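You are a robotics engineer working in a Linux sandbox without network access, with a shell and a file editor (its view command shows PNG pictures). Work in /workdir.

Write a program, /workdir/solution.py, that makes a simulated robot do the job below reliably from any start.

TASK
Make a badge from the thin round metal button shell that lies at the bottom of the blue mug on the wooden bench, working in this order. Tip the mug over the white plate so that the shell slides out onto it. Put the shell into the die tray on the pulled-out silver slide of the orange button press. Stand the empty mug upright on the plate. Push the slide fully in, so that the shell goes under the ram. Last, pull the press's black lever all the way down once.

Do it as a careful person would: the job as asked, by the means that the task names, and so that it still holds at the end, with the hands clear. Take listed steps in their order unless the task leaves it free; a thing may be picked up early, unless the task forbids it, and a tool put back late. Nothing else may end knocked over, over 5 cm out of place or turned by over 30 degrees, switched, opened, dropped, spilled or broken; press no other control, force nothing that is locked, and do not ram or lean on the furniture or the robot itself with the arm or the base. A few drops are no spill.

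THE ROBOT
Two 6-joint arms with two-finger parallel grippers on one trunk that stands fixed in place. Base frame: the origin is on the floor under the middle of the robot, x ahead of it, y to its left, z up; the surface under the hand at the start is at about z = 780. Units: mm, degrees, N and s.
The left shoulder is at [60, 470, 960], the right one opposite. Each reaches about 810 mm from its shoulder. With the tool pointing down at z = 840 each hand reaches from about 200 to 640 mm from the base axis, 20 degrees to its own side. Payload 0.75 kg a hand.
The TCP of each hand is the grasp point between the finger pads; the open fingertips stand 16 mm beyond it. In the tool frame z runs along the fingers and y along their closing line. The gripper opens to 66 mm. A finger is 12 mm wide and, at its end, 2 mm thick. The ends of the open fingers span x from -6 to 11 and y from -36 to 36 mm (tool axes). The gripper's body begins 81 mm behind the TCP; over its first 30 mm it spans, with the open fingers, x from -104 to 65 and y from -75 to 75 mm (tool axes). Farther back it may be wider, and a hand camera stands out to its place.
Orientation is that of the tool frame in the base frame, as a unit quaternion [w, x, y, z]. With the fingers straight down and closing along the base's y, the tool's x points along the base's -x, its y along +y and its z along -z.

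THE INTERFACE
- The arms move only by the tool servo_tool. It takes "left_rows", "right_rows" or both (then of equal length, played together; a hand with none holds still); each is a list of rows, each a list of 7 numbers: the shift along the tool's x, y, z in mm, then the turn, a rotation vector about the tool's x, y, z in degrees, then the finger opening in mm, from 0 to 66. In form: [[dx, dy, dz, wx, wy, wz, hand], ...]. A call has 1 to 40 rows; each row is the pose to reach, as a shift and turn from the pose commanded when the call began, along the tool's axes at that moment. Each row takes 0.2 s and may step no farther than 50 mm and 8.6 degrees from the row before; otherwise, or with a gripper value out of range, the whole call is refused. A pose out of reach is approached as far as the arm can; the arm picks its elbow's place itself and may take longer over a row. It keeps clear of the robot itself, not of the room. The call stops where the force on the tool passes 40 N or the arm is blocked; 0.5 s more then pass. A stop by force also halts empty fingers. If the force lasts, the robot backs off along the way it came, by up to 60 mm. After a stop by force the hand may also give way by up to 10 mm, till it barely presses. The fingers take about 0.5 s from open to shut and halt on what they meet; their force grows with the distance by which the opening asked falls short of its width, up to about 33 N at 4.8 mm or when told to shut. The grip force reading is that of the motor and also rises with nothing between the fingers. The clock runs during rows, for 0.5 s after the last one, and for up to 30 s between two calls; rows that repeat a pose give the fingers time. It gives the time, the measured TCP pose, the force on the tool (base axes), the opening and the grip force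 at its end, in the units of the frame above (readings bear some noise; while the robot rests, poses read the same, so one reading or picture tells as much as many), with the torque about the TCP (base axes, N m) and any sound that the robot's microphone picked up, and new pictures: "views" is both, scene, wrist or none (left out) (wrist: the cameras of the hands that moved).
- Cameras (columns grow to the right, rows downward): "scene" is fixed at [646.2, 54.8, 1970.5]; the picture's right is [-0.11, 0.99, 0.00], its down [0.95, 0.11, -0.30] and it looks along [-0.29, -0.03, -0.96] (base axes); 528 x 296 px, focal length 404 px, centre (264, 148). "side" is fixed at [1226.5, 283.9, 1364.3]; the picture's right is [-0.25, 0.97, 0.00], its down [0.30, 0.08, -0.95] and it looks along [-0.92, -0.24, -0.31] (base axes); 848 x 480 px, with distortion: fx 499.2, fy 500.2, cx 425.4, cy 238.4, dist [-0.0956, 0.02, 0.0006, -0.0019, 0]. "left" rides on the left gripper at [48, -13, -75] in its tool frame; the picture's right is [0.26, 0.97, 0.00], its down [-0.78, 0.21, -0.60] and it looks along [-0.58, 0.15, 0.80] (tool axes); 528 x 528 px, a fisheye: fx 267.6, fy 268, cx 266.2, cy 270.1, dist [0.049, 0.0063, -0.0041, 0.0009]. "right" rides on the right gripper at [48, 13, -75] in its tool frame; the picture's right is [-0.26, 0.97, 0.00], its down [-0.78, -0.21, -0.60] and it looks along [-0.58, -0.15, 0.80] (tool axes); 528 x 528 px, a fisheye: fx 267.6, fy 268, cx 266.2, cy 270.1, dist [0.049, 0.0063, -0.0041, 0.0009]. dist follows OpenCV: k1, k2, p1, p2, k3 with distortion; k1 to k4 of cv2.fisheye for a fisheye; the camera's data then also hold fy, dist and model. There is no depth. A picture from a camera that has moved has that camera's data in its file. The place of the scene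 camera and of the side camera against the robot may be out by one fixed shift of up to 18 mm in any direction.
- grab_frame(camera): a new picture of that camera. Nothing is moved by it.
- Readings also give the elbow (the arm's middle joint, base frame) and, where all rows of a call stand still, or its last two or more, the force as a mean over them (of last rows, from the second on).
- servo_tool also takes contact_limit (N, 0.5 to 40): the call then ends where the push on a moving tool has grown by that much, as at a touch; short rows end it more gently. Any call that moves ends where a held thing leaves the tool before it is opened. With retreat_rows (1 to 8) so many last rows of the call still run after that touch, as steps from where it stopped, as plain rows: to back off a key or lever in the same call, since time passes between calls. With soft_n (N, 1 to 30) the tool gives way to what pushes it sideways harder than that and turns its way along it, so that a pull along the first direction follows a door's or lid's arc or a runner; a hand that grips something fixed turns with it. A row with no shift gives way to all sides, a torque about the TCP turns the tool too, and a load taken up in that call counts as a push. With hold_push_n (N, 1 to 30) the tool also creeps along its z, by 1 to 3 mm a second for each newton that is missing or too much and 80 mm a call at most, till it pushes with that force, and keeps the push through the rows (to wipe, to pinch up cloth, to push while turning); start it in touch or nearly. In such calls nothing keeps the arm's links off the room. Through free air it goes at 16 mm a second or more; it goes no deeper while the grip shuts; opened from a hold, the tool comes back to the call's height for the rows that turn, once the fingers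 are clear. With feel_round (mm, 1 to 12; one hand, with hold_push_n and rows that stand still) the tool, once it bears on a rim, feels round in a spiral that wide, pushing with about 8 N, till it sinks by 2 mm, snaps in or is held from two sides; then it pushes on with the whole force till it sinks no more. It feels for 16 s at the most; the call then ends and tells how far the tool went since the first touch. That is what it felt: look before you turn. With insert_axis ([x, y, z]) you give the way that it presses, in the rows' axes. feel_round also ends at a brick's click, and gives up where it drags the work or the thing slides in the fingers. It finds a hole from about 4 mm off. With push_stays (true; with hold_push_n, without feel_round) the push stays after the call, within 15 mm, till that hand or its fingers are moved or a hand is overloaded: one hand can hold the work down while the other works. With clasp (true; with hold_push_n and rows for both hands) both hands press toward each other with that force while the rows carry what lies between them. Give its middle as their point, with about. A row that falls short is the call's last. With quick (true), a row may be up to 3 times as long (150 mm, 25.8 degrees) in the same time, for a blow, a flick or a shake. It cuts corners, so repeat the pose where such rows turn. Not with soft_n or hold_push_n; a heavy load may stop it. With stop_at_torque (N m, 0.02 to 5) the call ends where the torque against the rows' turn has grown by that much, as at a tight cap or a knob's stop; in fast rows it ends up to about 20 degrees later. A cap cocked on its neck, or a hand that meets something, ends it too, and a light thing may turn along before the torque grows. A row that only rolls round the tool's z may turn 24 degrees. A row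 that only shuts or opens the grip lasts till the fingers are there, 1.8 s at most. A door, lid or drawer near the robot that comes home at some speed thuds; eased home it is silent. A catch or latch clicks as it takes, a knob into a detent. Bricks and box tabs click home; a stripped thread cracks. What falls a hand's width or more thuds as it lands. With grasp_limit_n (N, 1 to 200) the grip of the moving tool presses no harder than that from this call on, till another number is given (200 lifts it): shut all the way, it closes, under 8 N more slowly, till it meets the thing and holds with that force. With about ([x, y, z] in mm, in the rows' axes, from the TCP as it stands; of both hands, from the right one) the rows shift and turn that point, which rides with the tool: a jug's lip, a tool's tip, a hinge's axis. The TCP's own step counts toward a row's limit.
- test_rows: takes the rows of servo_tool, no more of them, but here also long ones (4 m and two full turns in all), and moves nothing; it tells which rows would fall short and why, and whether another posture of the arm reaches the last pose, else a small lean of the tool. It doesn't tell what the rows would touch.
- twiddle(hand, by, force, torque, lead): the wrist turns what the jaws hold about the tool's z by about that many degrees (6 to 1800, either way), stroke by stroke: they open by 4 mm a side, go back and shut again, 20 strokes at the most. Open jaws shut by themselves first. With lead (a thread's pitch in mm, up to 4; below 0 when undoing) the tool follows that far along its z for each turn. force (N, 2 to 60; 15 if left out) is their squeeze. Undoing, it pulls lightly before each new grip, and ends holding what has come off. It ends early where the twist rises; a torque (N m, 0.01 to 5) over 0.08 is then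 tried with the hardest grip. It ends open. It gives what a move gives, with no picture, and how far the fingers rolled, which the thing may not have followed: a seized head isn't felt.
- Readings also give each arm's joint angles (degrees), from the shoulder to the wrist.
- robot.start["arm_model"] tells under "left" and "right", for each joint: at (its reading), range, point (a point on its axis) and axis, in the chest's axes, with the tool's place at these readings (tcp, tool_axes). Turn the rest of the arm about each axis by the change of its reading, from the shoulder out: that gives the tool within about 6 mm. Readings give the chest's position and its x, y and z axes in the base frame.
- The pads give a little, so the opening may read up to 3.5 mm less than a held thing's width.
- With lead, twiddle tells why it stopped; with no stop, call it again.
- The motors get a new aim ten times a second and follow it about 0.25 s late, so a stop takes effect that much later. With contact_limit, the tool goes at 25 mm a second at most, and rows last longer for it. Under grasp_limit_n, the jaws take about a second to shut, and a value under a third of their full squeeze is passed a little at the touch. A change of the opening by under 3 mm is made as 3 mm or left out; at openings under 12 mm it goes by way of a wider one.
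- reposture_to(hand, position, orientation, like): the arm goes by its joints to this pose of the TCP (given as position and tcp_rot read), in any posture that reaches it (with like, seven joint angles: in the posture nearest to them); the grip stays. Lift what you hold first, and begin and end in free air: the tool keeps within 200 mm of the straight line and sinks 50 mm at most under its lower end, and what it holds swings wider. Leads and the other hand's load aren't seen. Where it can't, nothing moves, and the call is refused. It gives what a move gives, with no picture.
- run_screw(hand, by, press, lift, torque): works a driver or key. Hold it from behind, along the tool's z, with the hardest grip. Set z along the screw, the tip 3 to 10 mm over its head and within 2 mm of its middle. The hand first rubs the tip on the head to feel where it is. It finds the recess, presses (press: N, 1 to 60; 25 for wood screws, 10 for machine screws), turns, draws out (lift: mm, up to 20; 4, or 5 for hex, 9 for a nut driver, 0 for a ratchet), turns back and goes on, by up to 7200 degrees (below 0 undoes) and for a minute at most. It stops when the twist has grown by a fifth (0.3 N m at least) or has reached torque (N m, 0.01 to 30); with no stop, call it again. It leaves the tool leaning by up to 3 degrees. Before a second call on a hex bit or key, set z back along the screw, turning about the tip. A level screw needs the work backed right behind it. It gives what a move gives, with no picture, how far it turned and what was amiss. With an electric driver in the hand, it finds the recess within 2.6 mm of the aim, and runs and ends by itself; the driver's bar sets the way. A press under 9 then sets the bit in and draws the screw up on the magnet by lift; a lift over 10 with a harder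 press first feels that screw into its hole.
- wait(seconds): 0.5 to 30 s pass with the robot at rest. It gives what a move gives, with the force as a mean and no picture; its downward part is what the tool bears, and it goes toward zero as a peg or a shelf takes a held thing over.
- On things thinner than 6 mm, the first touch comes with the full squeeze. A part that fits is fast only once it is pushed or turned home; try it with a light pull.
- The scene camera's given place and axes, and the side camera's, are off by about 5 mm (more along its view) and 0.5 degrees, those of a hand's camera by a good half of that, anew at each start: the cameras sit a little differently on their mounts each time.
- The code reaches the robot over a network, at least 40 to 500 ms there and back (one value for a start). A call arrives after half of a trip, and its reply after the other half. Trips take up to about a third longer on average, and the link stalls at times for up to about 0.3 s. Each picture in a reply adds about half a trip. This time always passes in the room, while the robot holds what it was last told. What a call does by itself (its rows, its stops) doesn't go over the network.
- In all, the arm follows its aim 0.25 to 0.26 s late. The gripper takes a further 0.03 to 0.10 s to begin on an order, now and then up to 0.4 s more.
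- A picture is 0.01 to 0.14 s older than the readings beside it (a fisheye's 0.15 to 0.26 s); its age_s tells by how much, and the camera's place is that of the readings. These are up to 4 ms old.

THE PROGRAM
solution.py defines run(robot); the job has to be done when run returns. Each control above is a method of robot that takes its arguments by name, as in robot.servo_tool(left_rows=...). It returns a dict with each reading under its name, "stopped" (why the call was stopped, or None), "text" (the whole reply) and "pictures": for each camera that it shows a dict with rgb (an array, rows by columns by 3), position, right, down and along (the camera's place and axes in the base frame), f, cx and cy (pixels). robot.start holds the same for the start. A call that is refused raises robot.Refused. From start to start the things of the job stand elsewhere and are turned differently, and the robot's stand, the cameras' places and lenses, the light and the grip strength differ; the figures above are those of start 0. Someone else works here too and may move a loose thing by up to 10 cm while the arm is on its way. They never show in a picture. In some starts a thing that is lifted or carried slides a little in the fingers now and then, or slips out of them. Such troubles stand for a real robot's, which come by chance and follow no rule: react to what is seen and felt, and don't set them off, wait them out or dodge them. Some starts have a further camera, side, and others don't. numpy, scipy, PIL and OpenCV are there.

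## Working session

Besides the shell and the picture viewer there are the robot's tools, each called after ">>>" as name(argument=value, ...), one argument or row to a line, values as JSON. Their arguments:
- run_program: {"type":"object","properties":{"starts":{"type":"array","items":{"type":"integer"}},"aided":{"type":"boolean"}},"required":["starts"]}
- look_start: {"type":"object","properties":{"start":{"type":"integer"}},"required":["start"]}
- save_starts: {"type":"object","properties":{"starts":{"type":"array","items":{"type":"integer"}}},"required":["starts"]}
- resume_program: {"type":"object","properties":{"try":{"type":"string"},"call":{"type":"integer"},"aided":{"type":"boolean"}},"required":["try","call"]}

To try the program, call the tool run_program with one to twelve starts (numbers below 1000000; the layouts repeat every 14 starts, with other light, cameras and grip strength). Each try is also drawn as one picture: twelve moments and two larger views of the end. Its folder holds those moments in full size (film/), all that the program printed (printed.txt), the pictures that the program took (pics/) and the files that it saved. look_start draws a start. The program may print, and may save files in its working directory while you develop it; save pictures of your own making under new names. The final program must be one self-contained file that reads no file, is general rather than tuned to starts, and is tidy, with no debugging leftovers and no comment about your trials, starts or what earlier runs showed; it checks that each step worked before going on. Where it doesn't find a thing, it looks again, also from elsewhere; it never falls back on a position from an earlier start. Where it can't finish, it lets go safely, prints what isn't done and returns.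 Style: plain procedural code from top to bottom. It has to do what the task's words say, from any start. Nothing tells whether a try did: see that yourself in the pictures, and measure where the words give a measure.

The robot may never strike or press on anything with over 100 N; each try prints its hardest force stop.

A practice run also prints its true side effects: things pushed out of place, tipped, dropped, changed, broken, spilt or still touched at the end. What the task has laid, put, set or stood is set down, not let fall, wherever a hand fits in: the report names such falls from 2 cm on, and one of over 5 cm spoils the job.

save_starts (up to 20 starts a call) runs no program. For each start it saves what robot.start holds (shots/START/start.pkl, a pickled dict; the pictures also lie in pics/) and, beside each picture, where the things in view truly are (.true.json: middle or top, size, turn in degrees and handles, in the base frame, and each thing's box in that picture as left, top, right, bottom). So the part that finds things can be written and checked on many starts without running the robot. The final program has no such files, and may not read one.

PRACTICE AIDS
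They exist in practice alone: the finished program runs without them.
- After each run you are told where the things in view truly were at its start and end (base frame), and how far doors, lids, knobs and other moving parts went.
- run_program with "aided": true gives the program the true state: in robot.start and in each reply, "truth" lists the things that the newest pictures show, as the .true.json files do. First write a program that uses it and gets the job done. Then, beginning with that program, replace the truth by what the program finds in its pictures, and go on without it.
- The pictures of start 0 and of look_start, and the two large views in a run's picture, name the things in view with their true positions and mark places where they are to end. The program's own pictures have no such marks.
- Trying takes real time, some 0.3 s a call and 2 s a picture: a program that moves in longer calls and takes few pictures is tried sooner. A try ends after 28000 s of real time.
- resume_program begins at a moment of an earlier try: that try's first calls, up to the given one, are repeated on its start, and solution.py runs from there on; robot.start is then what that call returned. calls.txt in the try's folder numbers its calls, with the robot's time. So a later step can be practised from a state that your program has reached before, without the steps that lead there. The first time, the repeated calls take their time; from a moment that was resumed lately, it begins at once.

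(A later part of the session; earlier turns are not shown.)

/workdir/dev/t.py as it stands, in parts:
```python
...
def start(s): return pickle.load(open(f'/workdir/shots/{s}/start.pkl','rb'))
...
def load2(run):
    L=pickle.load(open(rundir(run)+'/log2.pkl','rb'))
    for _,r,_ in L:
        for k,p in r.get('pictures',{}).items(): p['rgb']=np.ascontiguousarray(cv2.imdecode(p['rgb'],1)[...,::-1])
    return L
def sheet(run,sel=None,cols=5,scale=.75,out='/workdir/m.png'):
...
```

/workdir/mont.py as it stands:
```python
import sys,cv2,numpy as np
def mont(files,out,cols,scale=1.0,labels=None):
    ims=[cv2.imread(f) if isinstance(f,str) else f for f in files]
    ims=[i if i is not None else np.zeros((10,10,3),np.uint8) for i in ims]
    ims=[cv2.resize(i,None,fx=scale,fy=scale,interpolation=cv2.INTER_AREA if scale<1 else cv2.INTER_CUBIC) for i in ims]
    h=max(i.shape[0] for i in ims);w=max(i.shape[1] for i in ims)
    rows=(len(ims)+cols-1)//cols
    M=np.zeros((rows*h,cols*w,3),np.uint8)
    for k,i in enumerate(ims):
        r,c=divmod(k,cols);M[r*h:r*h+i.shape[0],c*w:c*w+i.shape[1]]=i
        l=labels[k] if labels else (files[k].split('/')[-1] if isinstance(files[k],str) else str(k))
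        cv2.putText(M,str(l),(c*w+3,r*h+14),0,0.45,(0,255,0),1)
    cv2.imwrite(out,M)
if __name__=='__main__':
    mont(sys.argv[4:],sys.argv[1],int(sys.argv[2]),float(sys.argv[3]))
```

```bash
cd /workdir; cat src/g_find.py src/h_job.py src/z_dbg.py dev/t.py
```

```text
# ---------------------------------------------------------------- finding things

def on_bench(x, y, yaw=0.0, height=0.0):
    return np.array([x, y, BENCH + height]), turn([0, 0, yaw])


def find_from_above(view, shape, guess, radius, slack, yaws=(0,)):
    pose, score = search(view, shape, guess, radius, slack, yaws)
    return pose if score > 0.5 else None


def locate(view, shape, guess, slack, radius=130, yaws=(0,), enough=0.6):
    """A thing's pose in a hand's picture: close to a guess, or else within a radius of it."""
    for reach, turns in ((12, (0,)), (radius, yaws)):
        pose = search(view, shape, guess, reach, slack, turns)[0]
        pose, match = fit(view, shape, pose, [10, 10, 10, 4, 4, 4], (14, 8, 4, 2))
        if match > enough:
            return pose
    return None


def hide(view, shape, pose):
    """Mask out what a held thing covers."""
    p, R = compose(invert(view['eye']), pose)
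    blot = cv2.convexHull(to_pixels(view, shape(-R.T @ p)[0] @ R.T + p).round().astype(np.int32))
    free = view['free'].copy()
    cv2.fillPoly(free, [blot], 0)
    cv2.polylines(free, [blot], True, 0, 9)
    return dict(view, free=free)


def levelled(pose):
    """A pose with its z as it is and its x turned toward the base's x."""
    return pose[0], Rotation.align_vectors([pose[1][:, 2]], [UP])[0].as_matrix()


def shifted(pose, shift):
    return pose[0] + shift, pose[1]


def backed(pose, distance):
    return pose[0] - distance * pose[1][:, 2], pose[1]


def bearing(arm, p):
    """The azimuth of a place from the arm's shoulder."""
    return heading(p - compose(arm['chest'], (arm['model']['point'][1], np.eye(3)))[0])


def watch_pose(arm, p, height, tilt, azimuth=None):
    """A tool pose from which a place shows in the free middle of the hand's picture."""
    R = aim(bearing(arm, p) if azimuth is None else azimuth, tilt)
    return p + height * UP - 0.45 * height * unit(R[:, 2] * [1, 1, 0]), R


# ---------------------------------------------------------------- the mug

MUG_GRIP = np.array([71.0, 0.0, 55.0]) + aim(-90, 57) @ [-3.2, 0, 2], aim(-90, 57)


def grasp_mug(left, mug):
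    """Put one finger through the handle's loop and pinch its outer bar. Gives the mug's pose."""
    for _ in range(5):
        left['grip'] = 50
        move(left, backed(compose(mug, MUG_GRIP), 75), within=5)
        seen = locate(look(left), mug_shape, mug, 5, yaws=range(0, 360, 15))
        if seen is None:
            raise Unfinished('lost the mug')
        moved, mug = np.linalg.norm(seen[0] - mug[0]), seen
        if moved > 12:
            continue
        left['grip'] = 22
        grip = compose(mug, MUG_GRIP)
        move(left, backed(grip, 36), 15, 2)
        seen = locate(look(left), mug_shape, mug, 5)
        move(left, backed(grip, 18), 6, 2)
        move(left, grip, 6, 2)
        look(left)
        set_grip(left, 0)
        if 6 < left['gap'] < 15:
            return mug
        set_grip(left, 22)
    raise Unfinished('could not grasp the mug')


def mug_in_hand(left, held):
    view = look(left)
    pose, match = fit(view, mug_shape, compose(view['tool'], held), [4, 4, 4, 5, 5, 5], (16, 10, 5, 2), view['tool'][0])
    return compose(invert(view['tool']), pose)


def pouring_pose(held, level, lip, azimuth, pitch, roll):
    """The tool pose that puts the lowest point of the mug's rim over lip, and all of the mug no lower than it."""
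    R = level @ aim(azimuth, 90 - pitch, roll)
    foot, axes = compose((np.zeros(3), R), held)
    axis = axes[:, 2]
    low = MUG_RADIUS * unit(axis * axis[2] - UP)
    mouth = foot + MUG_HEIGHT * axis
    p = lip - mouth - low * min(1, roll / 60)
    p[2] = lip[2] - min(mouth[2], foot[2]) - low[2]
    return p, R


def pour(left, held, level, plate):
    azimuth = -10
    toward = turn([0, 0, azimuth - 90])[:, 0]
    lip = plate[0] - 15 * toward
    stages = [(33, 0, 62), (20, 70, 58), (15, 100, 44), (15, 112, 30), (15, 122, 25), (15, 145, 25)]
    for before, after in zip(stages[:1] + stages, stages):
        steps = np.linspace(before, after, 2 + int(abs(after[1] - before[1]) / (5 if after[1] <= 100 else 2.5)))[1:]
        poses = [pouring_pose(held, level, lip + height * UP, azimuth, pitch, roll) for pitch, roll, height in steps]
        if before != after:
            follow(left, poses)
        move(left, poses[-1], 20, 5)
        if after[1] in (0, 100, 145):
            held = mug_in_hand(left, held)
    move(left, shifted(left['pose'], 45 * UP - 15 * toward), 10)
    return held


def upright_pose(held, level, p, azimuth):
    """The tool pose that has the mug stand on p."""
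    return compose((p, level @ turn([0, 0, azimuth + 90])), invert(held))


def stand_mug(left, held, level, plate):
    floor = plate[0] + PLATE_FLOOR * UP
    move(left, upright_pose(held, level, floor + 45 * UP, -10), 20, 5)
    held = mug_in_hand(left, held)
    down = upright_pose(held, level, floor, -10)
    move(left, shifted(down, 18 * UP), 8, 3)
    for depth in (6, 12, 18, 24):
        goal = shifted(down, -depth * UP)
        follow(left, between(left['pose'], goal, 4), touching=True)
        if left['pose'][0][2] - goal[0][2] > 8:
            break
    relax(left)
    look(left)
    set_grip(left, 22)
    mug = compose(left['pose'], held)
    move(left, backed(left['pose'], 40), 6)
    left['grip'] = 50
    move(left, backed(left['pose'], 45), 15)
    return locate(look(left), mug_shape, mug, 5)


# ---------------------------------------------------------------- the shell

def shell_grip(shell, azimuth, tilt, clearance):
    """The tool pose with the fingertips on both sides of the shell, their lowest corners so far over its underside."""
    R = aim(azimuth, tilt)
    p = -R @ [5.0, 0, 15.6]
    p[2] = clearance - SHELL_HEIGHT / 2 - (R @ [7.8, 0, 15.6])[2]
    return compose(levelled(shell), (p, R))


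def grasp_shell(right, shell):
    azimuth = bearing(right, shell[0])
    tilt = next((t for t in (36, 42, 48, 54) if strain(right, [shifted(shell_grip(shell, azimuth, t, 0), 12 * turn([0, 0, azimuth])[:, 0])]) < 1), 58)
    right['grip'] = 66
    for clearance, within in ((45, 6), (14, 2)):
        move(right, shell_grip(shell, azimuth, tilt, clearance), 15, within)
        shell = locate(look(right), shell_shape, shell, 4)
    move(right, shell_grip(shell, azimuth, tilt, 9), 5, 1.5)
    follow(right, between(right['pose'], shell_grip(shell, azimuth, tilt, -3), 3), touching=True)
    shell = locate(look(right), shell_shape, shell, 4)
    set_grip(right, 0, grasp_limit_n=20)
    held = compose(invert(right['pose']), shell)
    move(right, shifted(right['pose'], 40 * UP), 8)
    view = look(right)
    return compose(invert(view['tool']), locate(view, shell_shape, compose(view['tool'], held), 4)), tilt


def place_shell(right, held, tilt, press):
    def over_tray(back, height):
        R = aim(45, tilt)
        return compose(press, ((height + SHELL_HEIGHT / 2) * UP - back * turn([0, 0, 45])[:, 0] - R @ held[0], R))

    for back, height, step, within in ((70, 45, 20, 8), (0, 22, 12, 2)):
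        move(right, over_tray(back, height), step, within)
        view = look(right)
        shell = locate(view, shell_shape, compose(view['tool'], held), 4)
        held = compose(invert(view['tool']), shell)
        press = locate(hide(view, shell_shape, shell), press_shape, press, 4, 40, enough=0.5)
    move(right, over_tray(0, 14), 4, 1.5)
    follow(right, between(right['pose'], over_tray(0, 0), 3), touching=True)
    look(right)
    set_grip(right, 63)
    move(right, shifted(right['pose'], 25 * UP), 6)
    move(right, over_tray(60, 70), 20)
    view = look(right)
    press = locate(view, press_shape, press, 4, 40, enough=0.5)
    locate(view, shell_shape, shifted(press, 3.5 * UP), 4)
    return press


# ---------------------------------------------------------------- the press

def push_slide(right, press):
    R = aim(0, 45)

    def pushing(travel, height=0.0):
        return compose(press, (SLIDE_BAR + [travel - 15, 0, 6 + height], R))

    right['grip'] = 30
    move(right, pushing(-45, 50), 25)
    press = locate(look(right), press_shape, press, 4, 40, enough=0.5)
    move(right, pushing(-25, 4), 12, 3)
    press = locate(look(right), press_shape, press, 4, 40, enough=0.5)
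    move(right, pushing(-8), 6, 2)
    for travel in (20, 50, 85, 100, 110, 120):
        follow(right, between(right['pose'], pushing(travel), 6), touching=True)
        if travel in (50, 120):
            look(right)
    move(right, pushing(70, 10), 10)
    move(right, pushing(0, 70), 20)
    return locate(look(right), lambda eye: press_shape(eye, SLIDE_TRAVEL), press, 4, 40, enough=0.5)


def pull_lever(right, press):
    def holding(pulled):
        R = aim(0, 60 + 0.3 * pulled, 90)
        return compose(press, (lever_bar(pulled) + [0, -24, 0], R))

    shape = lambda eye: press_shape(eye, SLIDE_TRAVEL)
    right['grip'] = 50
    move(right, compose(press, (np.array([-110.0, -20, 200]), aim(0, 55))))
    move(right, backed(holding(0), 90))
    press = locate(look(right), shape, press, 4, 40, enough=0.5)
    move(right, backed(holding(0), 35), 15, 3)
    look(right)
    move(right, holding(0), 8, 3)
    set_grip(right, 0, grasp_limit_n=200)
    look(right)
    for pulled in range(0, 56, 8):
        follow(right, [holding(a) for a in np.linspace(pulled, pulled + 8, 4)[1:]], touching=True)
    look(right)


# ---------------------------------------------------------------- the job

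def run(robot):
    left, right = make_arm(robot, 'left'), make_arm(robot, 'right')
    scene = make_view(robot.start['pictures']['scene'])
    mug = find_from_above(scene, filled_mug_shape, on_bench(520, 0, 90), 480, 5, range(0, 360, 10))
    plate = find_from_above(scene, plate_shape, on_bench(520, 0), 480, 10)
    press = find_from_above(scene, press_shape, on_bench(520, 0, 0, TRAY_HEIGHT), 480, 4, range(-45, 46, 5))

    move(left, watch_pose(left, 0.6 * mug[0] + 0.4 * plate[0], 230, 20), 40)
    view = look(left)
    mug = locate(view, mug_shape, mug, 5, yaws=range(0, 360, 15))
    plate = locate(view, plate_shape, plate, 10)
    level = levelled(plate)[1]
    plate = view['tool'][0] + level.T @ (plate[0] - view['tool'][0]), level
    mug = grasp_mug(left, mug)
    held = compose(invert(left['pose']), mug)
    move(left, shifted(left['pose'], 25 * UP), 6, 6)
    held = mug_in_hand(left, held)
    move(left, shifted(left['pose'], 30 * UP), 10)
    held = pour(left, held, level, plate)
    move(left, upright_pose(held, level, mug[0] + 45 * UP, 0), 20)

    move(right, watch_pose(right, plate[0], 170, 30), 40)
    shell = locate(look(right), shell_shape, on_bench(*plate[0][:2], 0, 9.5), 4, 150)
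    press = press[0], levelled(shell)[1] @ press[1]
    in_fingers, tilt = grasp_shell(right, shell)
    press = place_shell(right, in_fingers, tilt, press)

    stand_mug(left, held, level, plate)
    move(left, shifted(left['pose'], [-30, 120, 120]))

    press = push_slide(right, press)
    pull_lever(right, press)


# ======== development logging ========
import sys as _sys, pickle as _pickle, traceback as _tb
np.set_printoptions(linewidth=200, suppress=True, precision=1)
_LOG, _N = [], [0]
_send, _look, _fit, _run = send, look, fit, run
def _who():
    f = _sys._getframe(2); names = []
    while f and f.f_code.co_name != 'run' and len(names) < 6:
        if f.f_code.co_name not in ('send', 'follow', '<lambda>', '<genexpr>', '<listcomp>'): names.append(f.f_code.co_name)
        f = f.f_back
    return '/'.join(names[::-1][-3:])
def _truth(r):
    T = {t['name']: t for t in r.get('truth') or []}
    out = []
    for n in ('mug', 'button shell', 'dinner plate'):
        if n in T: out.append(f"{n[:8]} {T[n]['centre']} y{T[n]['yaw']:.0f} t{T[n]['tilt']} z{T[n].get('foot_top_z', [0])[0]:.0f}")
    for n in ('button press die slide', 'button press lever'):
        if n in T: out.append(f"{n[-5:]} {T[n]['now']}")
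    return ' | '.join(out)
_goal = [None]
_follow = follow
def follow(arm, poses, *a, **k):
    _goal[0] = poses[-1]
    return _follow(arm, poses, *a, **k)
def send(arm, commands, picture=False, **options):
    r = _send(arm, commands, picture, **options); h = arm['hand']; g, _goal[0] = _goal[0], None
    _N[0] += 1 + (len(commands) - 1) // 40
    e = '' if g is None else f"err {arm['pose'][0] - g[0]} {turn_vector(arm['pose'][1] @ g[1].T)}"
    extra = [l for l in r['text'].split('\n') if 'sound' in l.lower() or 'thud' in l or 'click' in l]
    _LOG.append((_who(), r, dict(hand=h, command=arm['command'], mount=arm['mount'], goal=g, fits=[])))
    _P(f"{_N[0]:3d} t{r['t']:.0f} {h[0]} {_who()} {arm['pose'][0]} {e} g{arm['gap']} F{np.round(r[h + '_contact_force']).astype(int)} q{arm['q'].round().astype(int)} {r['stopped'] or ''} {extra or ''}")
    if picture and r.get('truth'): _P('        TRUE ' + _truth(r))
    return r
def fit(view, shape, guess, spread, reaches, pivot=None):
    pose, match = _fit(view, shape, guess, spread, reaches, pivot)
    if 'tool' in view and _LOG:
        rel = compose(invert(view['tool']), pose)
        _P(f"        fit {shape.__name__} m{match:.2f} {pose[0]} n{np.degrees(pose[1][:2, 2])} yaw {heading(pose[1][:, 0]):.0f} rel {rel[0]} up {np.degrees(rel[1][:, 2])}")
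        p, R = compose(invert(view['eye']), pose); P, T, K = shape(-R.T @ p); uv, n = outline_pixels(view, P @ R.T + p, T @ R.T)
        off, size = find_edges(view, K, uv, n, 3)
        last = [x for x in _LOG if x[1].get('pictures')][-1]
        last[2]['fits'].append((shape.__name__, pose, match, uv, in_sight(view, uv), (size > .05) & (abs(off) < 1.5)))
    return pose, match
_LINES = []
def _P(s): _LINES.append(s)
def run(robot):
    _LOG.append(('start', dict(robot.start), dict(fits=[])))
    try:
        (globals().get('_resume') or _run)(robot)
    except Exception:
        _P(_tb.format_exc()); print(_tb.format_exc()[-600:])
    open('trace.txt', 'w').write('\n'.join(_LINES) + '\n')
    for _, r, _ in _LOG:
        for k, p in list(r.get('pictures', {}).items()):
            r['pictures'][k] = dict(p, rgb=cv2.imencode('.jpg', p['rgb'][..., ::-1], [1, 97])[1])
    _pickle.dump(_LOG, open('log2.pkl', 'wb'))
import sys,glob,json,pickle,time; sys.path.insert(0,'/workdir')
for f in sorted(glob.glob('/workdir/src/[a-y]_*.py')): exec(open(f).read())
from mont import mont
np.set_printoptions(linewidth=200,suppress=True,precision=2)
def load(run): return pickle.load(open(glob.glob(f'/workdir/runs/{run:03d}_*')[0]+'/log.pkl','rb'))
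def start(s): return pickle.load(open(f'/workdir/shots/{s}/start.pkl','rb'))
def true(s): return {t['name']:t for f in glob.glob(f'/workdir/shots/{s}/pics/*.true.json') for t in json.load(open(f))['things']}
def big(v,k=2): return cv2.resize(np.ascontiguousarray(v['rgb'][...,::-1]),None,fx=k,fy=k,interpolation=cv2.INTER_CUBIC)
def dots(im,uv,col=(0,255,0),k=2,r=1):
    for u,v in uv:
        if np.isfinite(u+v) and abs(u)<3000 and abs(v)<3000: cv2.circle(im,(int(round((u+.5)*k-.5)),int(round((v+.5)*k-.5))),r,col,-1)
def overlay(v,shape,pose,k=2,im=None,r=1):
    im=big(v,k) if im is None else im
    p,R=compose(invert(v['eye']),pose);P,T,K=shape(-R.T@p);uv,n=outline_pixels(v,P@R.T+p,T@R.T)
    off,size=find_edges(v,K,uv,n,3);seen=in_sight(v,uv);ok=(size>.05)&(abs(off)<1.5)
    dots(im,uv[seen&ok],(0,255,0),k,r);dots(im,uv[seen&~ok],(255,0,255),k,r);dots(im,uv[~seen],(128,128,128),k,r)
    return im
def around(im,v,P,h,k=2):
    u,w=(to_pixels(v,(np.array(P)-v['eye'][0])@v['eye'][1])*k).astype(int)
    im=cv2.copyMakeBorder(im,h,h,h,h,0);u=np.clip(u,0,im.shape[1]-2*h);w=np.clip(w,0,im.shape[0]-2*h);return im[w:w+2*h,u:u+2*h]
def rundir(run): return glob.glob(f'/workdir/runs/{run:03d}_*')[0]
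def load2(run):
    L=pickle.load(open(rundir(run)+'/log2.pkl','rb'))
    for _,r,_ in L:
        for k,p in r.get('pictures',{}).items(): p['rgb']=np.ascontiguousarray(cv2.imdecode(p['rgb'],1)[...,::-1])
    return L
def sheet(run,sel=None,cols=5,scale=.75,out='/workdir/m.png'):
    ims=[];labs=[]
    for i,(t,r,c) in enumerate(load2(run)):
        if i and r.get('pictures') and (sel is None or sel(i,t)):
            im=big(r['pictures'].get(c['hand']) or list(r['pictures'].values())[0],2)
            for n,p,m,uv,seen,ok in c['fits']: dots(im,uv[seen&ok],(0,255,0),2,2);dots(im,uv[seen&~ok],(255,0,255),2,2)
            ims.append(im);labs.append(f"{i} t{r['t']:.0f} {t}")
    mont(ims,out,cols,scale/2,labs)
```

```bash
cd /workdir; cut -c1-220 runs/007_start0/trace.txt | head -150
```

```text
  1 t6 l move [ 376.4  214.  1011.3] err [ 0.2 -0.   1.3] [ 0.8 -0.7 -0.2] g66.0 F[-10   9  -4] q[ 39  -3 105  -1  58   1]  
  2 t7 l look [ 376.8  213.5 1011.1]  g66.0 F[-9  8 -3] q[ 40  -3 105  -1  58   1]  
        TRUE mug [470.0, 248.0, 827.0] y90 t0 z780 | button s [470.0, 230.0, 790.0] y90 t0 z787 | dinner p [422.0, 12.0, 792.0] y-3 t0 z780 | slide 100.0 | lever -0.0
        fit mug_shape m0.72 [470.7 231.  778.1] n[2.2 0.5] yaw 94 rel [ 22.4  68.7 241.2] up [-20.9   2.8 -53.3]
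        fit plate_shape m1.00 [422.9  14.1 782.4] n[0.7 0.7] yaw 0 rel [ -74.3 -129.4  268.2] up [-19.7   2.  -53.8]
  3 t10 l grasp_mug/move [411.2 306.1 876.3] err [ 0.8  7.4 -1.1] [-0.3  0.2  1.6] g50.0 F[3 1 7] q[  43    8  140 -105   39  142]  
  4 t11 l grasp_mug/move [410.2 298.2 876.8] err [-0.2 -0.5 -0.6] [ 1.1  0.2 -0.7] g50.0 F[-7  9  4] q[  44    9  140 -105   39  140]  
  5 t12 l grasp_mug/look [410.3 298.  876.9]  g50.0 F[-6  7  4] q[  44    9  140 -105   39  141]  
        TRUE mug [470.0, 248.0, 827.0] y90 t0 z780 | button s [470.0, 230.0, 790.0] y90 t0 z787 | dinner p [422.0, 12.0, 792.0] y-3 t0 z780 | slide 100.0 | lever -0.0
        fit mug_shape m0.70 [480.1 227.  782.2] n[-4.3  2.5] yaw 91 rel [ 38.4 -75.9 107.9] up [-44.2   3.4 -36.3]
  6 t14 l grasp_mug/move [448.4 303.4 854.2] err [1.4 2.6 1.2] [0.2 0.1 0.1] g22.1 F[-7  5  8] q[  38   18  138 -130   44  162]  
  7 t15 l grasp_mug/move [447.9 301.1 853. ] err [ 0.9  0.3 -0. ] [-0.4 -0.3  0.3] g22.1 F[-4  5  8] q[  38   19  138 -131   45  164]  
  8 t16 l grasp_mug/look [448.  300.9 853. ]  g22.1 F[-5  6  7] q[  38   19  138 -131   45  164]  
        TRUE mug [470.0, 248.0, 827.0] y90 t0 z780 | button s [470.0, 230.0, 790.0] y90 t0 z787 | dinner p [422.0, 12.0, 792.0] y-3 t0 z780 | slide 100.0 | lever -0.0
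        fit mug_shape m0.66 [477.7 226.2 783.9] n[-3.7  2.7] yaw 88 rel [ 50.5 -71.5  59.8] up [-48.5  -0.2 -30.5]
  9 t18 l grasp_mug/move [461.7 299.4 843.8] err [-1.1 -1.2 -0.6] [ 0.   0.2 -0.2] g22.1 F[-8  4  7] q[  36   22  136 -133   44  164]  
 10 t19 l grasp_mug/move [463.7 300.6 844.4] err [ 0.9 -0.   0. ] [ 0.   0.  -0.2] g22.1 F[-4  2  7] q[  36   22  135 -133   44  164]  
 11 t20 l grasp_mug/move [477.1 300.4 834.2] err [-1.5 -0.  -1.5] [ 0.5  0.6 -0.3] g21.8 F[-10   4   8] q[  35   24  133 -135   43  164]  
 12 t21 l grasp_mug/move [478.4 299.5 835. ] err [-0.2 -0.9 -0.7] [-0.1 -0.1 -0.2] g21.8 F[-7  5  7] q[  35   25  133 -135   44  165]  
 13 t22 l grasp_mug/look [478.6 299.5 835. ]  g21.8 F[-6  3  7] q[  35   25  133 -135   44  165]  
        TRUE mug [476.0, 248.0, 828.0] y83 t0 z780 | button s [474.0, 230.0, 790.0] y83 t0 z787 | dinner p [422.0, 12.0, 792.0] y-3 t0 z780 | slide 100.0 | lever -0.0
 14 t24 l grasp_mug/set_grip [479.7 299.2 836.6]  g12.9 F[-6  2  8] q[  34   25  132 -136   44  166]  
 15 t25 l move [478.  301.3 856.8] err [-1.7  2.1 -4.8] [0.5 0.7 0.7] g9.9 F[  9  -8 -18] q[  35   20  133 -130   41  160]  
 16 t26 l move [479.4 299.4 860.9] err [-0.3  0.2 -0.7] [ 0.2  0.2 -0.4] g9.9 F[ 10  -8 -15] q[  34   20  133 -132   40  161]  
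 17 t27 l mug_in_hand/look [479.3 299.5 861. ]  g9.9 F[  8  -8 -14] q[  34   20  133 -132   40  161]  
        TRUE mug [476.0, 250.0, 843.0] y85 t12 z782 | button s [472.0, 238.0, 803.0] y84 t12 z791 | dinner p [422.0, 12.0, 792.0] y-3 t0 z780 | slide 100.0 | lever -0.0
        fit mug_shape m0.48 [495.3 233.4 798. ] n[-6.5 -5.1] yaw 98 rel [ 51.6 -62.3  45.5] up [-46.3  -8.6 -32.6]
 18 t29 l move [478.9 301.6 891.1] err [-0.4  2.1  0.1] [-0.  -0.2  0.5] g9.9 F[  2  -1 -16] q[  34   14  133 -126   37  154]  
 19 t32 l pour/move [434.  108.  910.7] err [-0.8  0.1 -4.4] [ 0.6 -0.2 -0.1] g9.9 F[-7 12 -1] q[ 58  22 109 -85  38 115]  
 20 t33 l pour/move [433.7 107.8 910.6] err [-1.1 -0.1 -4.5] [0.6 0.3 0.1] g9.9 F[  2  -5 -11] q[ 58  22 109 -84  38 114]  
 21 t34 l pour/move [434.3 108.1 912.8] err [-0.5  0.2 -2.3] [ 0.3  0.  -0. ] g9.9 F[  8 -16 -11] q[ 58  21 109 -85  38 115]  
 22 t35 l pour/mug_in_hand/look [434.3 108.2 912.8]  g9.9 F[  7 -15 -11] q[ 58  21 109 -85  38 115]  
        TRUE mug [421.0, 60.0, 892.0] y72 t17 z826 | button s [411.0, 52.0, 852.0] y72 t17 z837 | dinner p [422.0, 12.0, 792.0] y-3 t0 z780 | slide 100.0 | lever -0.0
        fit mug_shape m0.55 [421.6  52.7 842.7] n[  1.  -14.1] yaw 79 rel [ 60.3 -56.3  36.8] up [-48.1 -14.2 -27.8]
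 23 t39 l pour [473.2  79.3 957.8] err [-0.7  0.3 -0.9] [-0.5  0.2  0.3] g9.9 F[-7 13  0] q[ 57  25 101 -98  44  53]  
 24 t41 l pour/move [474.   78.7 959. ] err [ 0.1 -0.3  0.3] [-0.1 -0.  -0.1] g9.9 F[-8 12  0] q[ 57  25 101 -98  44  52]  
 25 t43 l pour [454.1  26.4 937.9] err [ 0.9  0.1 -0.8] [-0.3  0.4 -0. ] g9.9 F[-6 16  1] q[  63   34   93 -100   51   26]  
 26 t44 l pour/move [453.   26.9 937.3] err [-0.2  0.6 -1.4] [ 0.3 -0.   0.2] g9.9 F[2 0 3] q[  64   35   93 -100   52   26]  
 27 t45 l pour/mug_in_hand/look [452.9  27.  936.9]  g9.9 F[1 1 2] q[  64   35   93 -100   52   26]  
        TRUE mug [452.0, 53.0, 889.0] y-74 t106 z810 | button s [433.0, 41.0, 846.0] y-130 t155 z830 | dinner p [422.0, 12.0, 792.0] y-3 t0 z780 | slide 100.0 | lever -0.0
        fit mug_shape m0.58 [482.3  94.3 886.2] n[-35.  -42.4] yaw -74 rel [ 63.  -55.3  30.5] up [-50.9 -14.7 -21.8]
 28 t47 l pour [442.6   6.2 922.3] err [ 1.  -0.1 -0.8] [-0.1  0.1  0.1] g9.9 F[-6 16  2] q[ 66  38  89 -98  54  14]  
 29 t48 l pour/move [441.3   6.9 920.5] err [-0.3  0.6 -2.6] [ 0.2  0.1 -0.1] g9.9 F[  9 -17 -11] q[ 66  38  89 -99  53  14]  
 30 t50 l pour [433.1  -9.1 912.6] err [-0.6 -0.2 -0.2] [ 0.1 -0.  -0.2] g9.9 F[-6 17  3] q[ 68  41  86 -97  55   4]  
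 31 t51 l pour/move [433.2  -9.3 912.6] err [-0.5 -0.4 -0.2] [ 0.2 -0.1 -0.2] g9.9 F[-6 15  2] q[ 68  41  86 -97  55   3]  
 32 t54 l pour [413.6 -32.1 892.1] err [-0.3 -0.1  0.1] [-0.6 -0.   0.4] g9.9 F[-4 12  2] q[ 71  46  81 -95  58 -19]  
 33 t55 l pour/move [414.3 -32.2 890.2] err [ 0.4 -0.2 -1.8] [ 0.3  0.2 -0.2] g9.9 F[  6 -18 -12] q[ 71  46  81 -95  57 -20]  
 34 t56 l pour/mug_in_hand/look [414.3 -32.1 890.3]  g9.9 F[  4 -18 -12] q[ 71  46  81 -95  57 -20]  
        TRUE mug [429.0, 15.0, 871.0] y-100 t138 z793 | button s [402.0, 10.0, 790.0] y-133 t180 z786 | dinner p [422.0, 12.0, 792.0] y-3 t0 z780 | slide 100.0 | lever -0.0
        fit mug_shape m0.55 [460.8  47.2 898.3] n[-34.9 -15.6] yaw -100 rel [ 63.5 -60.8  28.1] up [-53.  -11.3 -18.7]
 35 t58 l pour/move [417.5 -17.  934.1] err [ 0.6  0.3 -1.2] [-0.2  0.   0. ] g9.9 F[  6 -19 -11] q[ 70  39  85 -93  56 -24]  
 36 t64 l move [481.3 299.2 891.9] err [ 2.3 -1.8  9.6] [ 5.  -1.8 -2.1] g9.9 F[  9  -7 -17] q[  32   18  137 -148   49  174]  
 37 t66 l move [479.7 302.1 887.3] err [0.7 1.1 5. ] [ 5.1 -0.9 -2. ] g9.9 F[ 2 -2  2] q[  32   18  137 -149   49  174]  
 38 t67 l move [478.7 302.9 880.7] err [-0.3  1.9 -1.6] [ 5.3 -0.2 -1.7] g9.9 F[-8  7  6] q[  32   19  137 -148   49  174]  
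 39 t70 r move [379.  -43.5 947.7] err [-0.7  0.7 -2.8] [-0.5 -0.1  0.2] g66.0 F[ -8 -13  -1] q[53 19 92 -1 40  0]  
 40 t71 r look [379.1 -43.1 947.9]  g66.0 F[ -7 -10   1] q[53 19 92 -1 40  0]  
        TRUE mug [477.0, 252.0, 865.0] y85 t9 z809 | button s [402.0, 10.0, 790.0] y-133 t180 z786 | dinner p [422.0, 12.0, 792.0] y-3 t0 z780 | slide 100.0 | lever -0.0
        fit shell_shape m1.00 [405.3   9.3 784.4] n[-1.5  4.3] yaw -0 rel [ 31.   11.5 170.5] up [-30.6   3.3 -48.3]
 41 t74 r grasp_shell/move [404.3   7.  843.4] err [ 3.5 -2.6  0.3] [-0.6 -0.6 -0.4] g66.0 F[ -8 -13   4] q[ 56  36  86 -11  25   9]  
 42 t74 r grasp_shell/look [404.5   7.3 843.5]  g66.0 F[ -7 -12   4] q[ 56  36  86 -11  26   9]  
        TRUE mug [478.0, 251.0, 865.0] y85 t9 z809 | button s [402.0, 10.0, 790.0] y-133 t180 z786 | dinner p [422.0, 12.0, 792.0] y-3 t0 z780 | slide 100.0 | lever -0.0
        fit shell_shape m1.00 [400.5  12.4 787.8] n[-1.5  3.1] yaw 1 rel [28.7 10.6 46.9] up [-32.7  -1.4 -47. ]
 43 t76 r grasp_shell/move [398.    8.3 815.8] err [ 1.2 -1.4  0.2] [-0.  -0.4  0.2] g66.0 F[2 2 6] q[ 56  38  89 -11  19  10]  
 44 t77 r grasp_shell/move [395.7   7.9 813.9] err [-1.1 -1.8 -1.7] [-0.4  0.6 -0.2] g66.0 F[-10 -15   4] q[ 56  38  88 -10  20  10]  
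 45 t78 r grasp_shell/move [396.1  10.  815. ] err [-0.7  0.3 -0.6] [-0.3 -0.1 -0. ] g66.0 F[ -7 -12   6] q[ 56  38  88 -12  20  11]  
 46 t79 r grasp_shell/look [396.   10.3 815.2]  g66.0 F[ -7 -11   6] q[ 56  38  88 -11  20  10]  
        TRUE mug [478.0, 251.0, 865.0] y85 t9 z809 | button s [402.0, 10.0, 790.0] y-133 t180 z786 | dinner p [422.0, 12.0, 792.0] y-3 t0 z780 | slide 100.0 | lever -0.0
        fit shell_shape m1.00 [399.   14.1 788.2] n[-1.6  2.7] yaw 2 rel [11.2  1.3 25. ] up [-33.2  -0.4 -46.7]
 47 t80 r grasp_shell/move [394.9  13.3 812.2] err [-0.5  2.3  1.2] [ 0.3 -0.2  0.5] g66.0 F[0 2 5] q[ 56  39  88 -11  18  10]  
 48 t81 r grasp_shell/move [398.3   9.9 811.1] err [ 2.9 -1.1  0.1] [ 0.3 -0.1 -0.4] g66.0 F[0 1 4] q[ 56  39  89 -11  18  11]  
 49 t82 r grasp_shell/move [396.1   8.5 809.2] err [ 0.7 -2.5 -1.8] [-0.3  0.4 -0. ] g66.0 F[ 7  9 -5] q[ 56  39  89 -10  19  10]  
 50 t84 r grasp_shell/move [393.4  10.3 809.5] err [-2.  -0.7 -1.5] [-0.3  0.4 -0. ] g66.0 F[ 1 -2 -4] q[ 56  39  89 -11  19  11]  
 51 t85 r grasp_shell [396.7  13.4 803.2] err [1.  3.  4.2] [ 0.6 -0.4  0.1] g66.0 F[-4 -4  7] q[ 56  40  88 -12  17  12]  
 52 t86 r grasp_shell/look [396.8  13.4 803.1]  g66.0 F[-5 -4  7] q[ 56  40  88 -12  17  11]  
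        TRUE mug [478.0, 251.0, 865.0] y84 t9 z808 | button s [402.0, 11.0, 790.0] y-133 t180 z786 | dinner p [422.0, 12.0, 792.0] y-3 t0 z780 | slide 100.0 | lever -0.0
        fit shell_shape m0.83 [398.   14.7 788.3] n[-2.1  3.2] yaw 4 rel [ 7.2  0.5 13. ] up [-34.4   0.7 -45.8]
 53 t88 r grasp_shell/set_grip [397.   13.8 803.1]  g54.4 F[-2 -2  7] q[ 56  40  88 -13  16  12]  
 54 t90 r grasp_shell/move [396.6  11.9 834.1] err [-0.4 -1.9 -9. ] [-0.7  0.7 -0.6] g54.4 F[ -1   0 -10] q[ 56  36  88 -10  22  10]  
 55 t91 r grasp_shell/look [396.7  12.2 834.8]  g54.4 F[  1   1 -10] q[ 56  36  88 -10  22  10]  
        TRUE mug [478.0, 251.0, 864.0] y84 t9 z808 | button s [402.0, 9.0, 821.0] y-134 t179 z817 | dinner p [422.0, 12.0, 792.0] y-3 t0 z780 | slide 100.0 | lever -0.0
        fit shell_shape m0.90 [399.   13.3 819.8] n[-2.2  2.9] yaw 6 rel [ 6.7 -0.5 13.6] up [-33.4   0.9 -46.5]
 56 t95 r place_shell/move [ 505.9 -291.2  880.3] err [1.5 1.6 7.6] [ 0.1 -1.1  0.1] g54.4 F[ 2  4 -8] q[ 17  16 113  35  21 -60]  
 57 t96 r place_shell/move [ 505.9 -292.9  876.1] err [ 1.5 -0.1  3.4] [ 0.4 -0.5  0.1] g54.4 F[-10  -1   2] q[ 16  16 113  37  22 -61]  
 58 t97 r place_shell/look [ 506.  -292.9  876.1]  g54.4 F[-9 -1  4] q[ 16  16 113  37  22 -61]  
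        TRUE mug [478.0, 251.0, 864.0] y84 t9 z808 | button s [511.0, -298.0, 863.0] y-142 t178 z859 | dinner p [422.0, 12.0, 792.0] y-3 t0 z780 | slide 100.0 | lever -0.0
        fit shell_shape m0.92 [ 508.6 -292.5  861. ] n[-1.5  3.5] yaw -3 rel [ 6.9 -0.5 13.7] up [-33.8  -0.6 -46.3]
        fit press_shape m0.81 [ 545.6 -245.5  803.3] n[-1.3  3. ] yaw 3 rel [-9.6 10.7 94.4] up [-33.5  -1.1 -46.5]
 59 t100 r place_shell/move [ 541.3 -244.   843.1] err [-1.4  0.9 -0.8] [-0.3  0.2 -0.3] g54.4 F[-14  -4   4] q[ 21  28 101  35  22 -57]  
 60 t101 r place_shell/move [ 541.6 -242.9  843.6] err [-1.1  2.  -0.3] [-0.1 -0.   0.4] g54.4 F[-11  -3   3] q[ 20  28 101  36  22 -59]  
 61 t102 r place_shell/move [ 545.2 -245.   845.2] err [ 2.5 -0.1  1.3] [ 0.4 -0.5 -0.3] g54.4 F[-7 -2  5] q[ 20  28 101  37  22 -60]  
 62 t103 r place_shell/move [ 542.7 -246.4  843.2] err [ 0.  -1.5 -0.7] [-0.3  0.1  0.2] g54.4 F[ 9  3 -9] q[ 20  28 101  36  23 -59]  
 63 t104 r place_shell/look [ 542.6 -246.3  843.4]  g54.4 F[ 8  3 -8] q[ 20  28 101  36  23 -59]  
        TRUE mug [478.0, 251.0, 864.0] y84 t9 z807 | button s [548.0, -251.0, 831.0] y-140 t179 z827 | dinner p [422.0, 12.0, 792.0] y-3 t0 z780 | slide 100.0 | lever -0.0
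        fit shell_shape m0.68 [ 544.7 -246.2  828.5] n[-0.6  2.8] yaw 1 rel [ 7.2 -0.7 13.1] up [-33.7  -0.8 -46.3]
        fit press_shape m0.67 [ 546.8 -245.2  805.3] n[-1.7  2.3] yaw 3 rel [18.6 -0.3 33.6] up [-32.8  -0.3 -46.9]
 64 t105 r place_shell/move [ 543.7 -244.4  837.9] err [-0.4  0.4  0.3] [ 0.   0.1 -0.1] g54.4 F[2 0 7] q[ 20  29 101  40  22 -63]  
 65 t107 r place_shell [ 545.1 -245.6  823.7] err [ 0.6 -0.2  0.1] [ 0.   0.1 -0.1] g54.4 F[1 0 6] q[ 20  31 101  44  20 -67]  
 66 t108 r place_shell/look [ 545.1 -245.7  823.4]  g54.4 F[0 0 6] q[ 20  31 101  44  20 -67]  
        TRUE mug [478.0, 251.0, 863.0] y84 t9 z807 | button s [551.0, -251.0, 811.0] y-140 t179 z807 | dinner p [422.0, 12.0, 792.0] y-3 t0 z780 | slide 100.0 | lever -0.0
 67 t110 r place_shell/set_grip [ 545.7 -244.8  824.8]  g61.9 F[-1  1  7] q[ 20  31 101  45  20 -68]  
 68 t112 r place_shell/move [ 546.5 -245.1  847.8] err [ 0.8 -0.3 -2. ] [ 0.1 -0.  -0.4] g63.2 F[  0   1 -10] q[ 20  28 101  39  23 -62]  
 69 t113 r place_shell/move [ 502.4 -286.4  896.7] err [0.  0.9 2.6] [-0.1 -0.6  0.9] g63.2 F[15  5 -7] q[ 16  14 112  39  27 -65]  
 70 t114 r place_shell/look [ 502.2 -286.5  896.7]  g63.2 F[14  6 -6] q[ 16  14 112  39  27 -66]  
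        TRUE mug [478.0, 251.0, 863.0] y84 t9 z807 | button s [551.0, -250.0, 810.0] y-140 t180 z807 | dinner p [422.0, 12.0, 792.0] y-3 t0 z780 | slide 99.6 | lever -0.0
        fit press_shape m0.81 [ 546.5 -247.   803.1] n[-1.3  3. ] yaw 3 rel [  7.   -2.4 110.6] up [-34.6  -0.3 -45.7]
        fit shell_shape m0.77 [ 546.6 -246.9  808.6] n[0.6 2.2] yaw 3 rel [  3.7  -2.7 106.2] up [-35.1  -2.3 -45.3]
 71 t118 l stand_mug/move [435.8  90.8 879.9] err [-1.5  0.6 -6.5] [ 2.   0.1 -0.4] g9.5 F[-7 11  3] q[  59   30  114 -119   46  157]  
 72 t119 l stand_mug/move [436.3  90.2 880.7] err [-1.  -0.  -5.7] [ 0.6  0.3 -0.1] g9.5 F[  0  -3 -13] q[  59   30  114 -120   46  159]  
 73 t120 l stand_mug/move [437.3  89.9 885.2] err [ 0.  -0.3 -1.2] [ 0.1  0.1 -0.1] g9.5 F[  0  -1 -14] q[  59   29  114 -120   46  159]  
 74 t121 l stand_mug/mug_in_hand/look [437.5  89.7 885.7]  g9.5 F[  0  -1 -14] q[  59   29  113 -120   46  159]  
        TRUE mug [427.0, 39.0, 874.0] y76 t4 z822 | button s [551.0, -250.0, 810.0] y-140 t180 z807 | dinner p [422.0, 12.0, 792.0] y-3 t0 z780 | slide 99.6 | lever -0.0
        fit mug_shape m0.58 [433.9  19.3 828.7] n[-5.1 -1.4] yaw 82 rel [ 62.  -56.   35.4] up [-50.3 -14.4 -23.4]
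 75 t122 l stand_mug/move [438.9  90.  858.3] err [1.3 0.9 0.2] [0.4 0.  0.1] g9.5 F[-2 -1  4] q[  57   31  114 -124   40  165]  
 76 t125 l stand_mug [441.3  88.4 843. ] err [ 3.7 -0.7  8.9] [-1.4 -0.8  0.8] g9.5 F[-5  8  9] q[  57   34  113 -127   43  170]  
 77 t126 l stand_mug/relax [441.3  88.  843.1]  g9.5 F[ 4 -4 -8] q[  57   34  113 -128   43  170]  
 78 t126 l stand_mug/look [441.3  88.1 843.1]  g9.5 F[ 3 -4 -8] q[  57   34  113 -127   43  170]  
        TRUE mug [429.0, 37.0, 835.0] y74 t4 z785 | button s [551.0, -250.0, 810.0] y-140 t180 z807 | dinner p [422.0, 12.0, 792.0] y-3 t0 z780 | slide 99.6 | lever -0.0
 79 t128 l stand_mug/set_grip [441.3  87.7 843.8]  g21.8 F[ 4 -6 -8] q[  57   34  113 -128   43  171]  
 80 t130 l stand_mug/move [407.6 101.1 863.4] err [0.8 0.3 4.1] [-0.8 -0.6  0.4] g22.8 F[  8 -11 -15] q[  60   29  120 -125   46  172]  
 81 t132 l stand_mug/move [369.1 113.9 885.8] err [ 0.6 -1.8  5.5] [-1.3 -0.3  0.1] g49.6 F[  6 -10 -10] q[  65   22  128 -121   49  172]  
 82 t133 l stand_mug/look [369.  114.  885.9]  g49.6 F[  5  -9 -11] q[  65   22  128 -121   49  173]  
        TRUE mug [397.0, 56.0, 834.0] y79 t0 z786 | button s [551.0, -250.0, 810.0] y-140 t180 z807 | dinner p [422.0, 12.0, 792.0] y-3 t0 z780 | slide 99.6 | lever -0.0
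        fit mug_shape m0.63 [395.4  34.3 790.8] n[0.9 1.6] yaw 81 rel [ 87.6 -36.6  84.1] up [-50.8 -16.9 -20.5]
 83 t135 l move [ 337.5  233.8 1011.9] err [-1.5 -0.2  6. ] [-0.7 -0.5  0.1] g49.6 F[  6 -13  -5] q[  59  -19  146 -107   36  146]  
 84 t136 r push_slide/move [ 469.9 -272.2  883.5] err [ 47.7 -22.5  23.1] [-3.3  5.8 27.1] g30.3 F[13  6 -6] q[ 26  10 124  -8   6   2]  
 85 t139 r push_slide/move [ 463.6 -280.4  871.8] err [ 41.4 -30.7  11.4] [-6.9  4.7 32.4] g30.3 F[13  6 -6] q[ 25  10 127  21   3 -34]  
 86 t142 r push_slide/move [ 464.  -280.6  872.1] err [ 41.8 -30.9  11.7] [-6.5  4.4 32.5] g30.3 F[13  6 -6] q[ 24  10 127  35   3 -48]  
 87 t145 r push_slide/move [ 464.4 -291.1  868.9] err [ 42.2 -41.4   8.5] [-9.3  5.7 31.2] g30.3 F[13  6 -7] q[ 24  10 127 -18   4   4]  
 88 t146 r push_slide/look [ 464.3 -291.   869. ]  g30.3 F[13  4 -6] q[ 25  10 127 -20   4   5]  
        TRUE mug [397.0, 56.0, 834.0] y79 t0 z786 | button s [551.0, -250.0, 810.0] y-140 t180 z807 | dinner p [422.0, 12.0, 792.0] y-3 t0 z780 | slide 99.6 | lever -0.0
        fit press_shape m0.34 [ 537.6 -236.9  798.5] n[-4.9 -2.8] yaw 3 rel [-29.7  14.5 110.3] up [-30.   -9.5 -47.9]
        fit press_shape m0.34 [ 537.6 -236.9  798.5] n[-4.9 -2.8] yaw 3 rel [-29.7  14.5 110.3] up [-30.   -9.5 -47.9]
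Traceback (most recent call last):
  File "solution.py", line 805, in run
    (globals().get('_resume') or _run)(robot)
    ~~~~~~~~~~~~~~~~~~~~~~~~~~~~~~~~~~^^^^^^^
  File "solution.py", line 753, in run
    press = push_slide(right, press)
  File "solution.py", line 689, in push_slide
    move(right, pushing(-25, 4), 12, 3)
                ~~~~~~~^^^^^^^^
  File "solution.py", line 684, in pushing
    return compose(press, (SLIDE_BAR + [travel - 15, 0, 6 + height], R))
  File "solution.py", line 46, in compose
    return a[0] + a[1] @ b[0], a[1] @ b[1]
           ~^^^
TypeError: 'NoneType' object is not subscriptable
```

View /workdir/start0/pics/000_side.png

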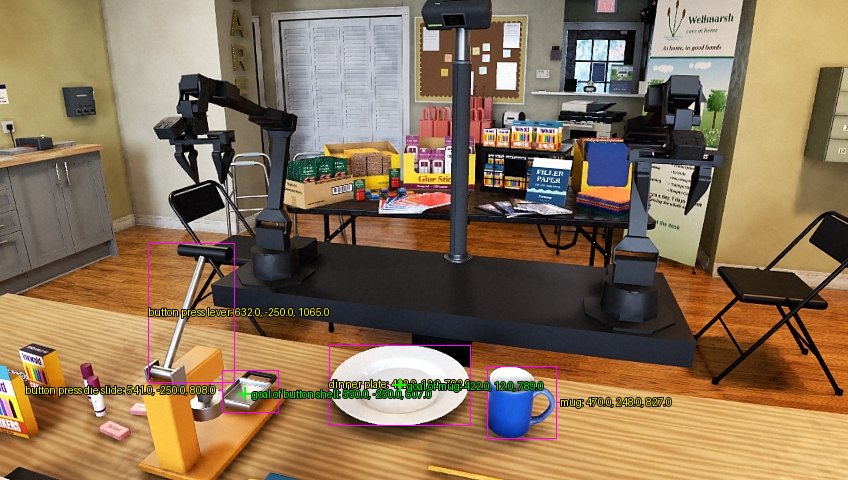

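```bash
cd /workdir; cat > /tmp/a.py <<'E'
exec(open('dev/t.py').read())
L=load2(7)
for i in (84,85):
    print(L[i][1]['text'][:1500]); print('CMD',L[i][2]['command'][0],'goal',L[i][2]['goal'][0])
s=start(0)
for k,v in s['arm_model']['right'].items(): print(k,np.array(v).tolist())
E
python /tmp/a.py; sed -n 84,86p runs/007_start0/calls.txt | cut -c1-900
```

```text
t: 136.4
left_position: [337.4, 234.0, 1011.7]
left_tcp_rot: [0.532, 0.001, 0.822, -0.205]
left_contact_force: [5.4, -11.9, -4.7]
left_moment: [-0.01, -0.31, 0.2]
left_finger_gap: 49.6
left_finger_force: 0.1
left_joint angles: [58.6, -19.1, 0.0, 146.2, -106.6, 36.4, 146.3]
left_elbow: [38.1, 505.8, 1262.9]
right_position: [469.9, -272.2, 883.5]
right_tcp_rot: [0.338, -0.258, 0.904, 0.053]
right_contact_force: [13.1, 6.1, -5.6]
right_moment: [-0.2, 0.41, -0.1]
right_finger_gap: 30.3
right_finger_force: 0.0
right_joint angles: [26.1, 10.1, 0.0, 124.0, -7.8, 6.0, 1.7]
right_elbow: [160.0, -421.0, 1244.9]
right hand out of reach, approached as far as the arm can: row 4 (row 4: the arm can't take that pose from this posture; short by 10.0 mm and 4.0 degrees)
right joints allow a turn about the tool's z of: [180.0, -180.0]
chest position: [-0.1, -0.0, 960.0]
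chest axes: [[1.0, 0.0, 0.0], [0.0, 1.0, 0.0], [0.0, 0.0, 1.0]]
CMD [ 421.07 -250.48  857.62] goal [ 422.25 -249.67  860.44]
t: 138.9
left_position: [337.2, 234.4, 1011.9]
left_tcp_rot: [0.532, 0.001, 0.822, -0.205]
left_contact_force: [4.5, -10.8, -5.6]
left_moment: [0.02, -0.29, 0.16]
left_finger_gap: 49.6
left_finger_force: 0.1
left_joint angles: [58.5, -19.1, 0.0, 146.3, -106.6, 36.3, 146.2]
left_elbow: [38.1, 505.8, 1262.9]
right_position: [463.6, -280.4, 871.8]
right_tcp_rot: [0.341, -0.31, 0.886, 0.042]
right_contact_force: [12.8, 5.8, -6.4]
right_moment: [0.01, 0.45, 0.11]
right_finger_gap: 30.3
right_finger_force: 0.1
right_joint angles: [24.7, 10.5, 0.0, 126.7, 21.0, 2.9, -34.5]
right_elbow: [163.0, -423.0, 1244.1]
right hand out of reach, approached as far as the arm can: row 8 (row 8: the arm can't take that pose from this posture; short by 3.0 mm and 2.0 degrees)
right joints allow a turn about the tool's z of: [230.0, -170.0]
chest position: [-0.1, -0.0, 960.0]
chest axes: [[1.0, 0.0, 0.0], [0.0, 1.0, 0.0], [0.0, 0.0, 1.0]]
CMD [ 409.55 -253.56  843.93] goal [ 422.25 -249.67  860.44]
at [0.05, -19.31, 0.0, 90.76, -0.13, 108.89, -0.23]
range [[-175.0, 175.0], [-104.0, 70.0], [0.0, 0.0], [2.0, 178.0], [-175.0, 175.0], [-105.0, 126.0], [-175.0, 175.0]]
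point [[60.0, -470.0, -48.0], [60.0, -470.0, 0.0], [60.0, -470.0, 0.0], [17.0, -470.0, 302.8], [206.6, -469.9, 366.5], [301.4, -469.8, 398.3], [300.8, -470.0, 293.5]]
axis [[0.0, 0.0, 1.0], [-0.0009, 1.0, 0.0], [0.0, 0.0, 0.0], [-0.0009, 1.0, 0.0], [0.948, 0.0008, 0.3182], [-0.0001, 1.0, -0.0022], [-0.0059, -0.0022, -1.0]]
slides [False, False, False, False, False, False, False]
tcp [300.3, -470.2, 198.5]
tool_axes [[-1.0, -0.0033, 0.0051], [-0.0033, 1.0, -0.0021], [-0.0051, -0.0022, -1.0]]
84 136.4 s servo_tool
85 138.9 s servo_tool
86 141.9 s servo_tool
```

```bash
cd /workdir; cat > /tmp/a.py <<'E'
exec(open('dev/t.py').read())
sheet(7,lambda i,t:i in (5,8,13,17,78,82),3,1.15)
E
python /tmp/a.py
```

```text
(no output)
```

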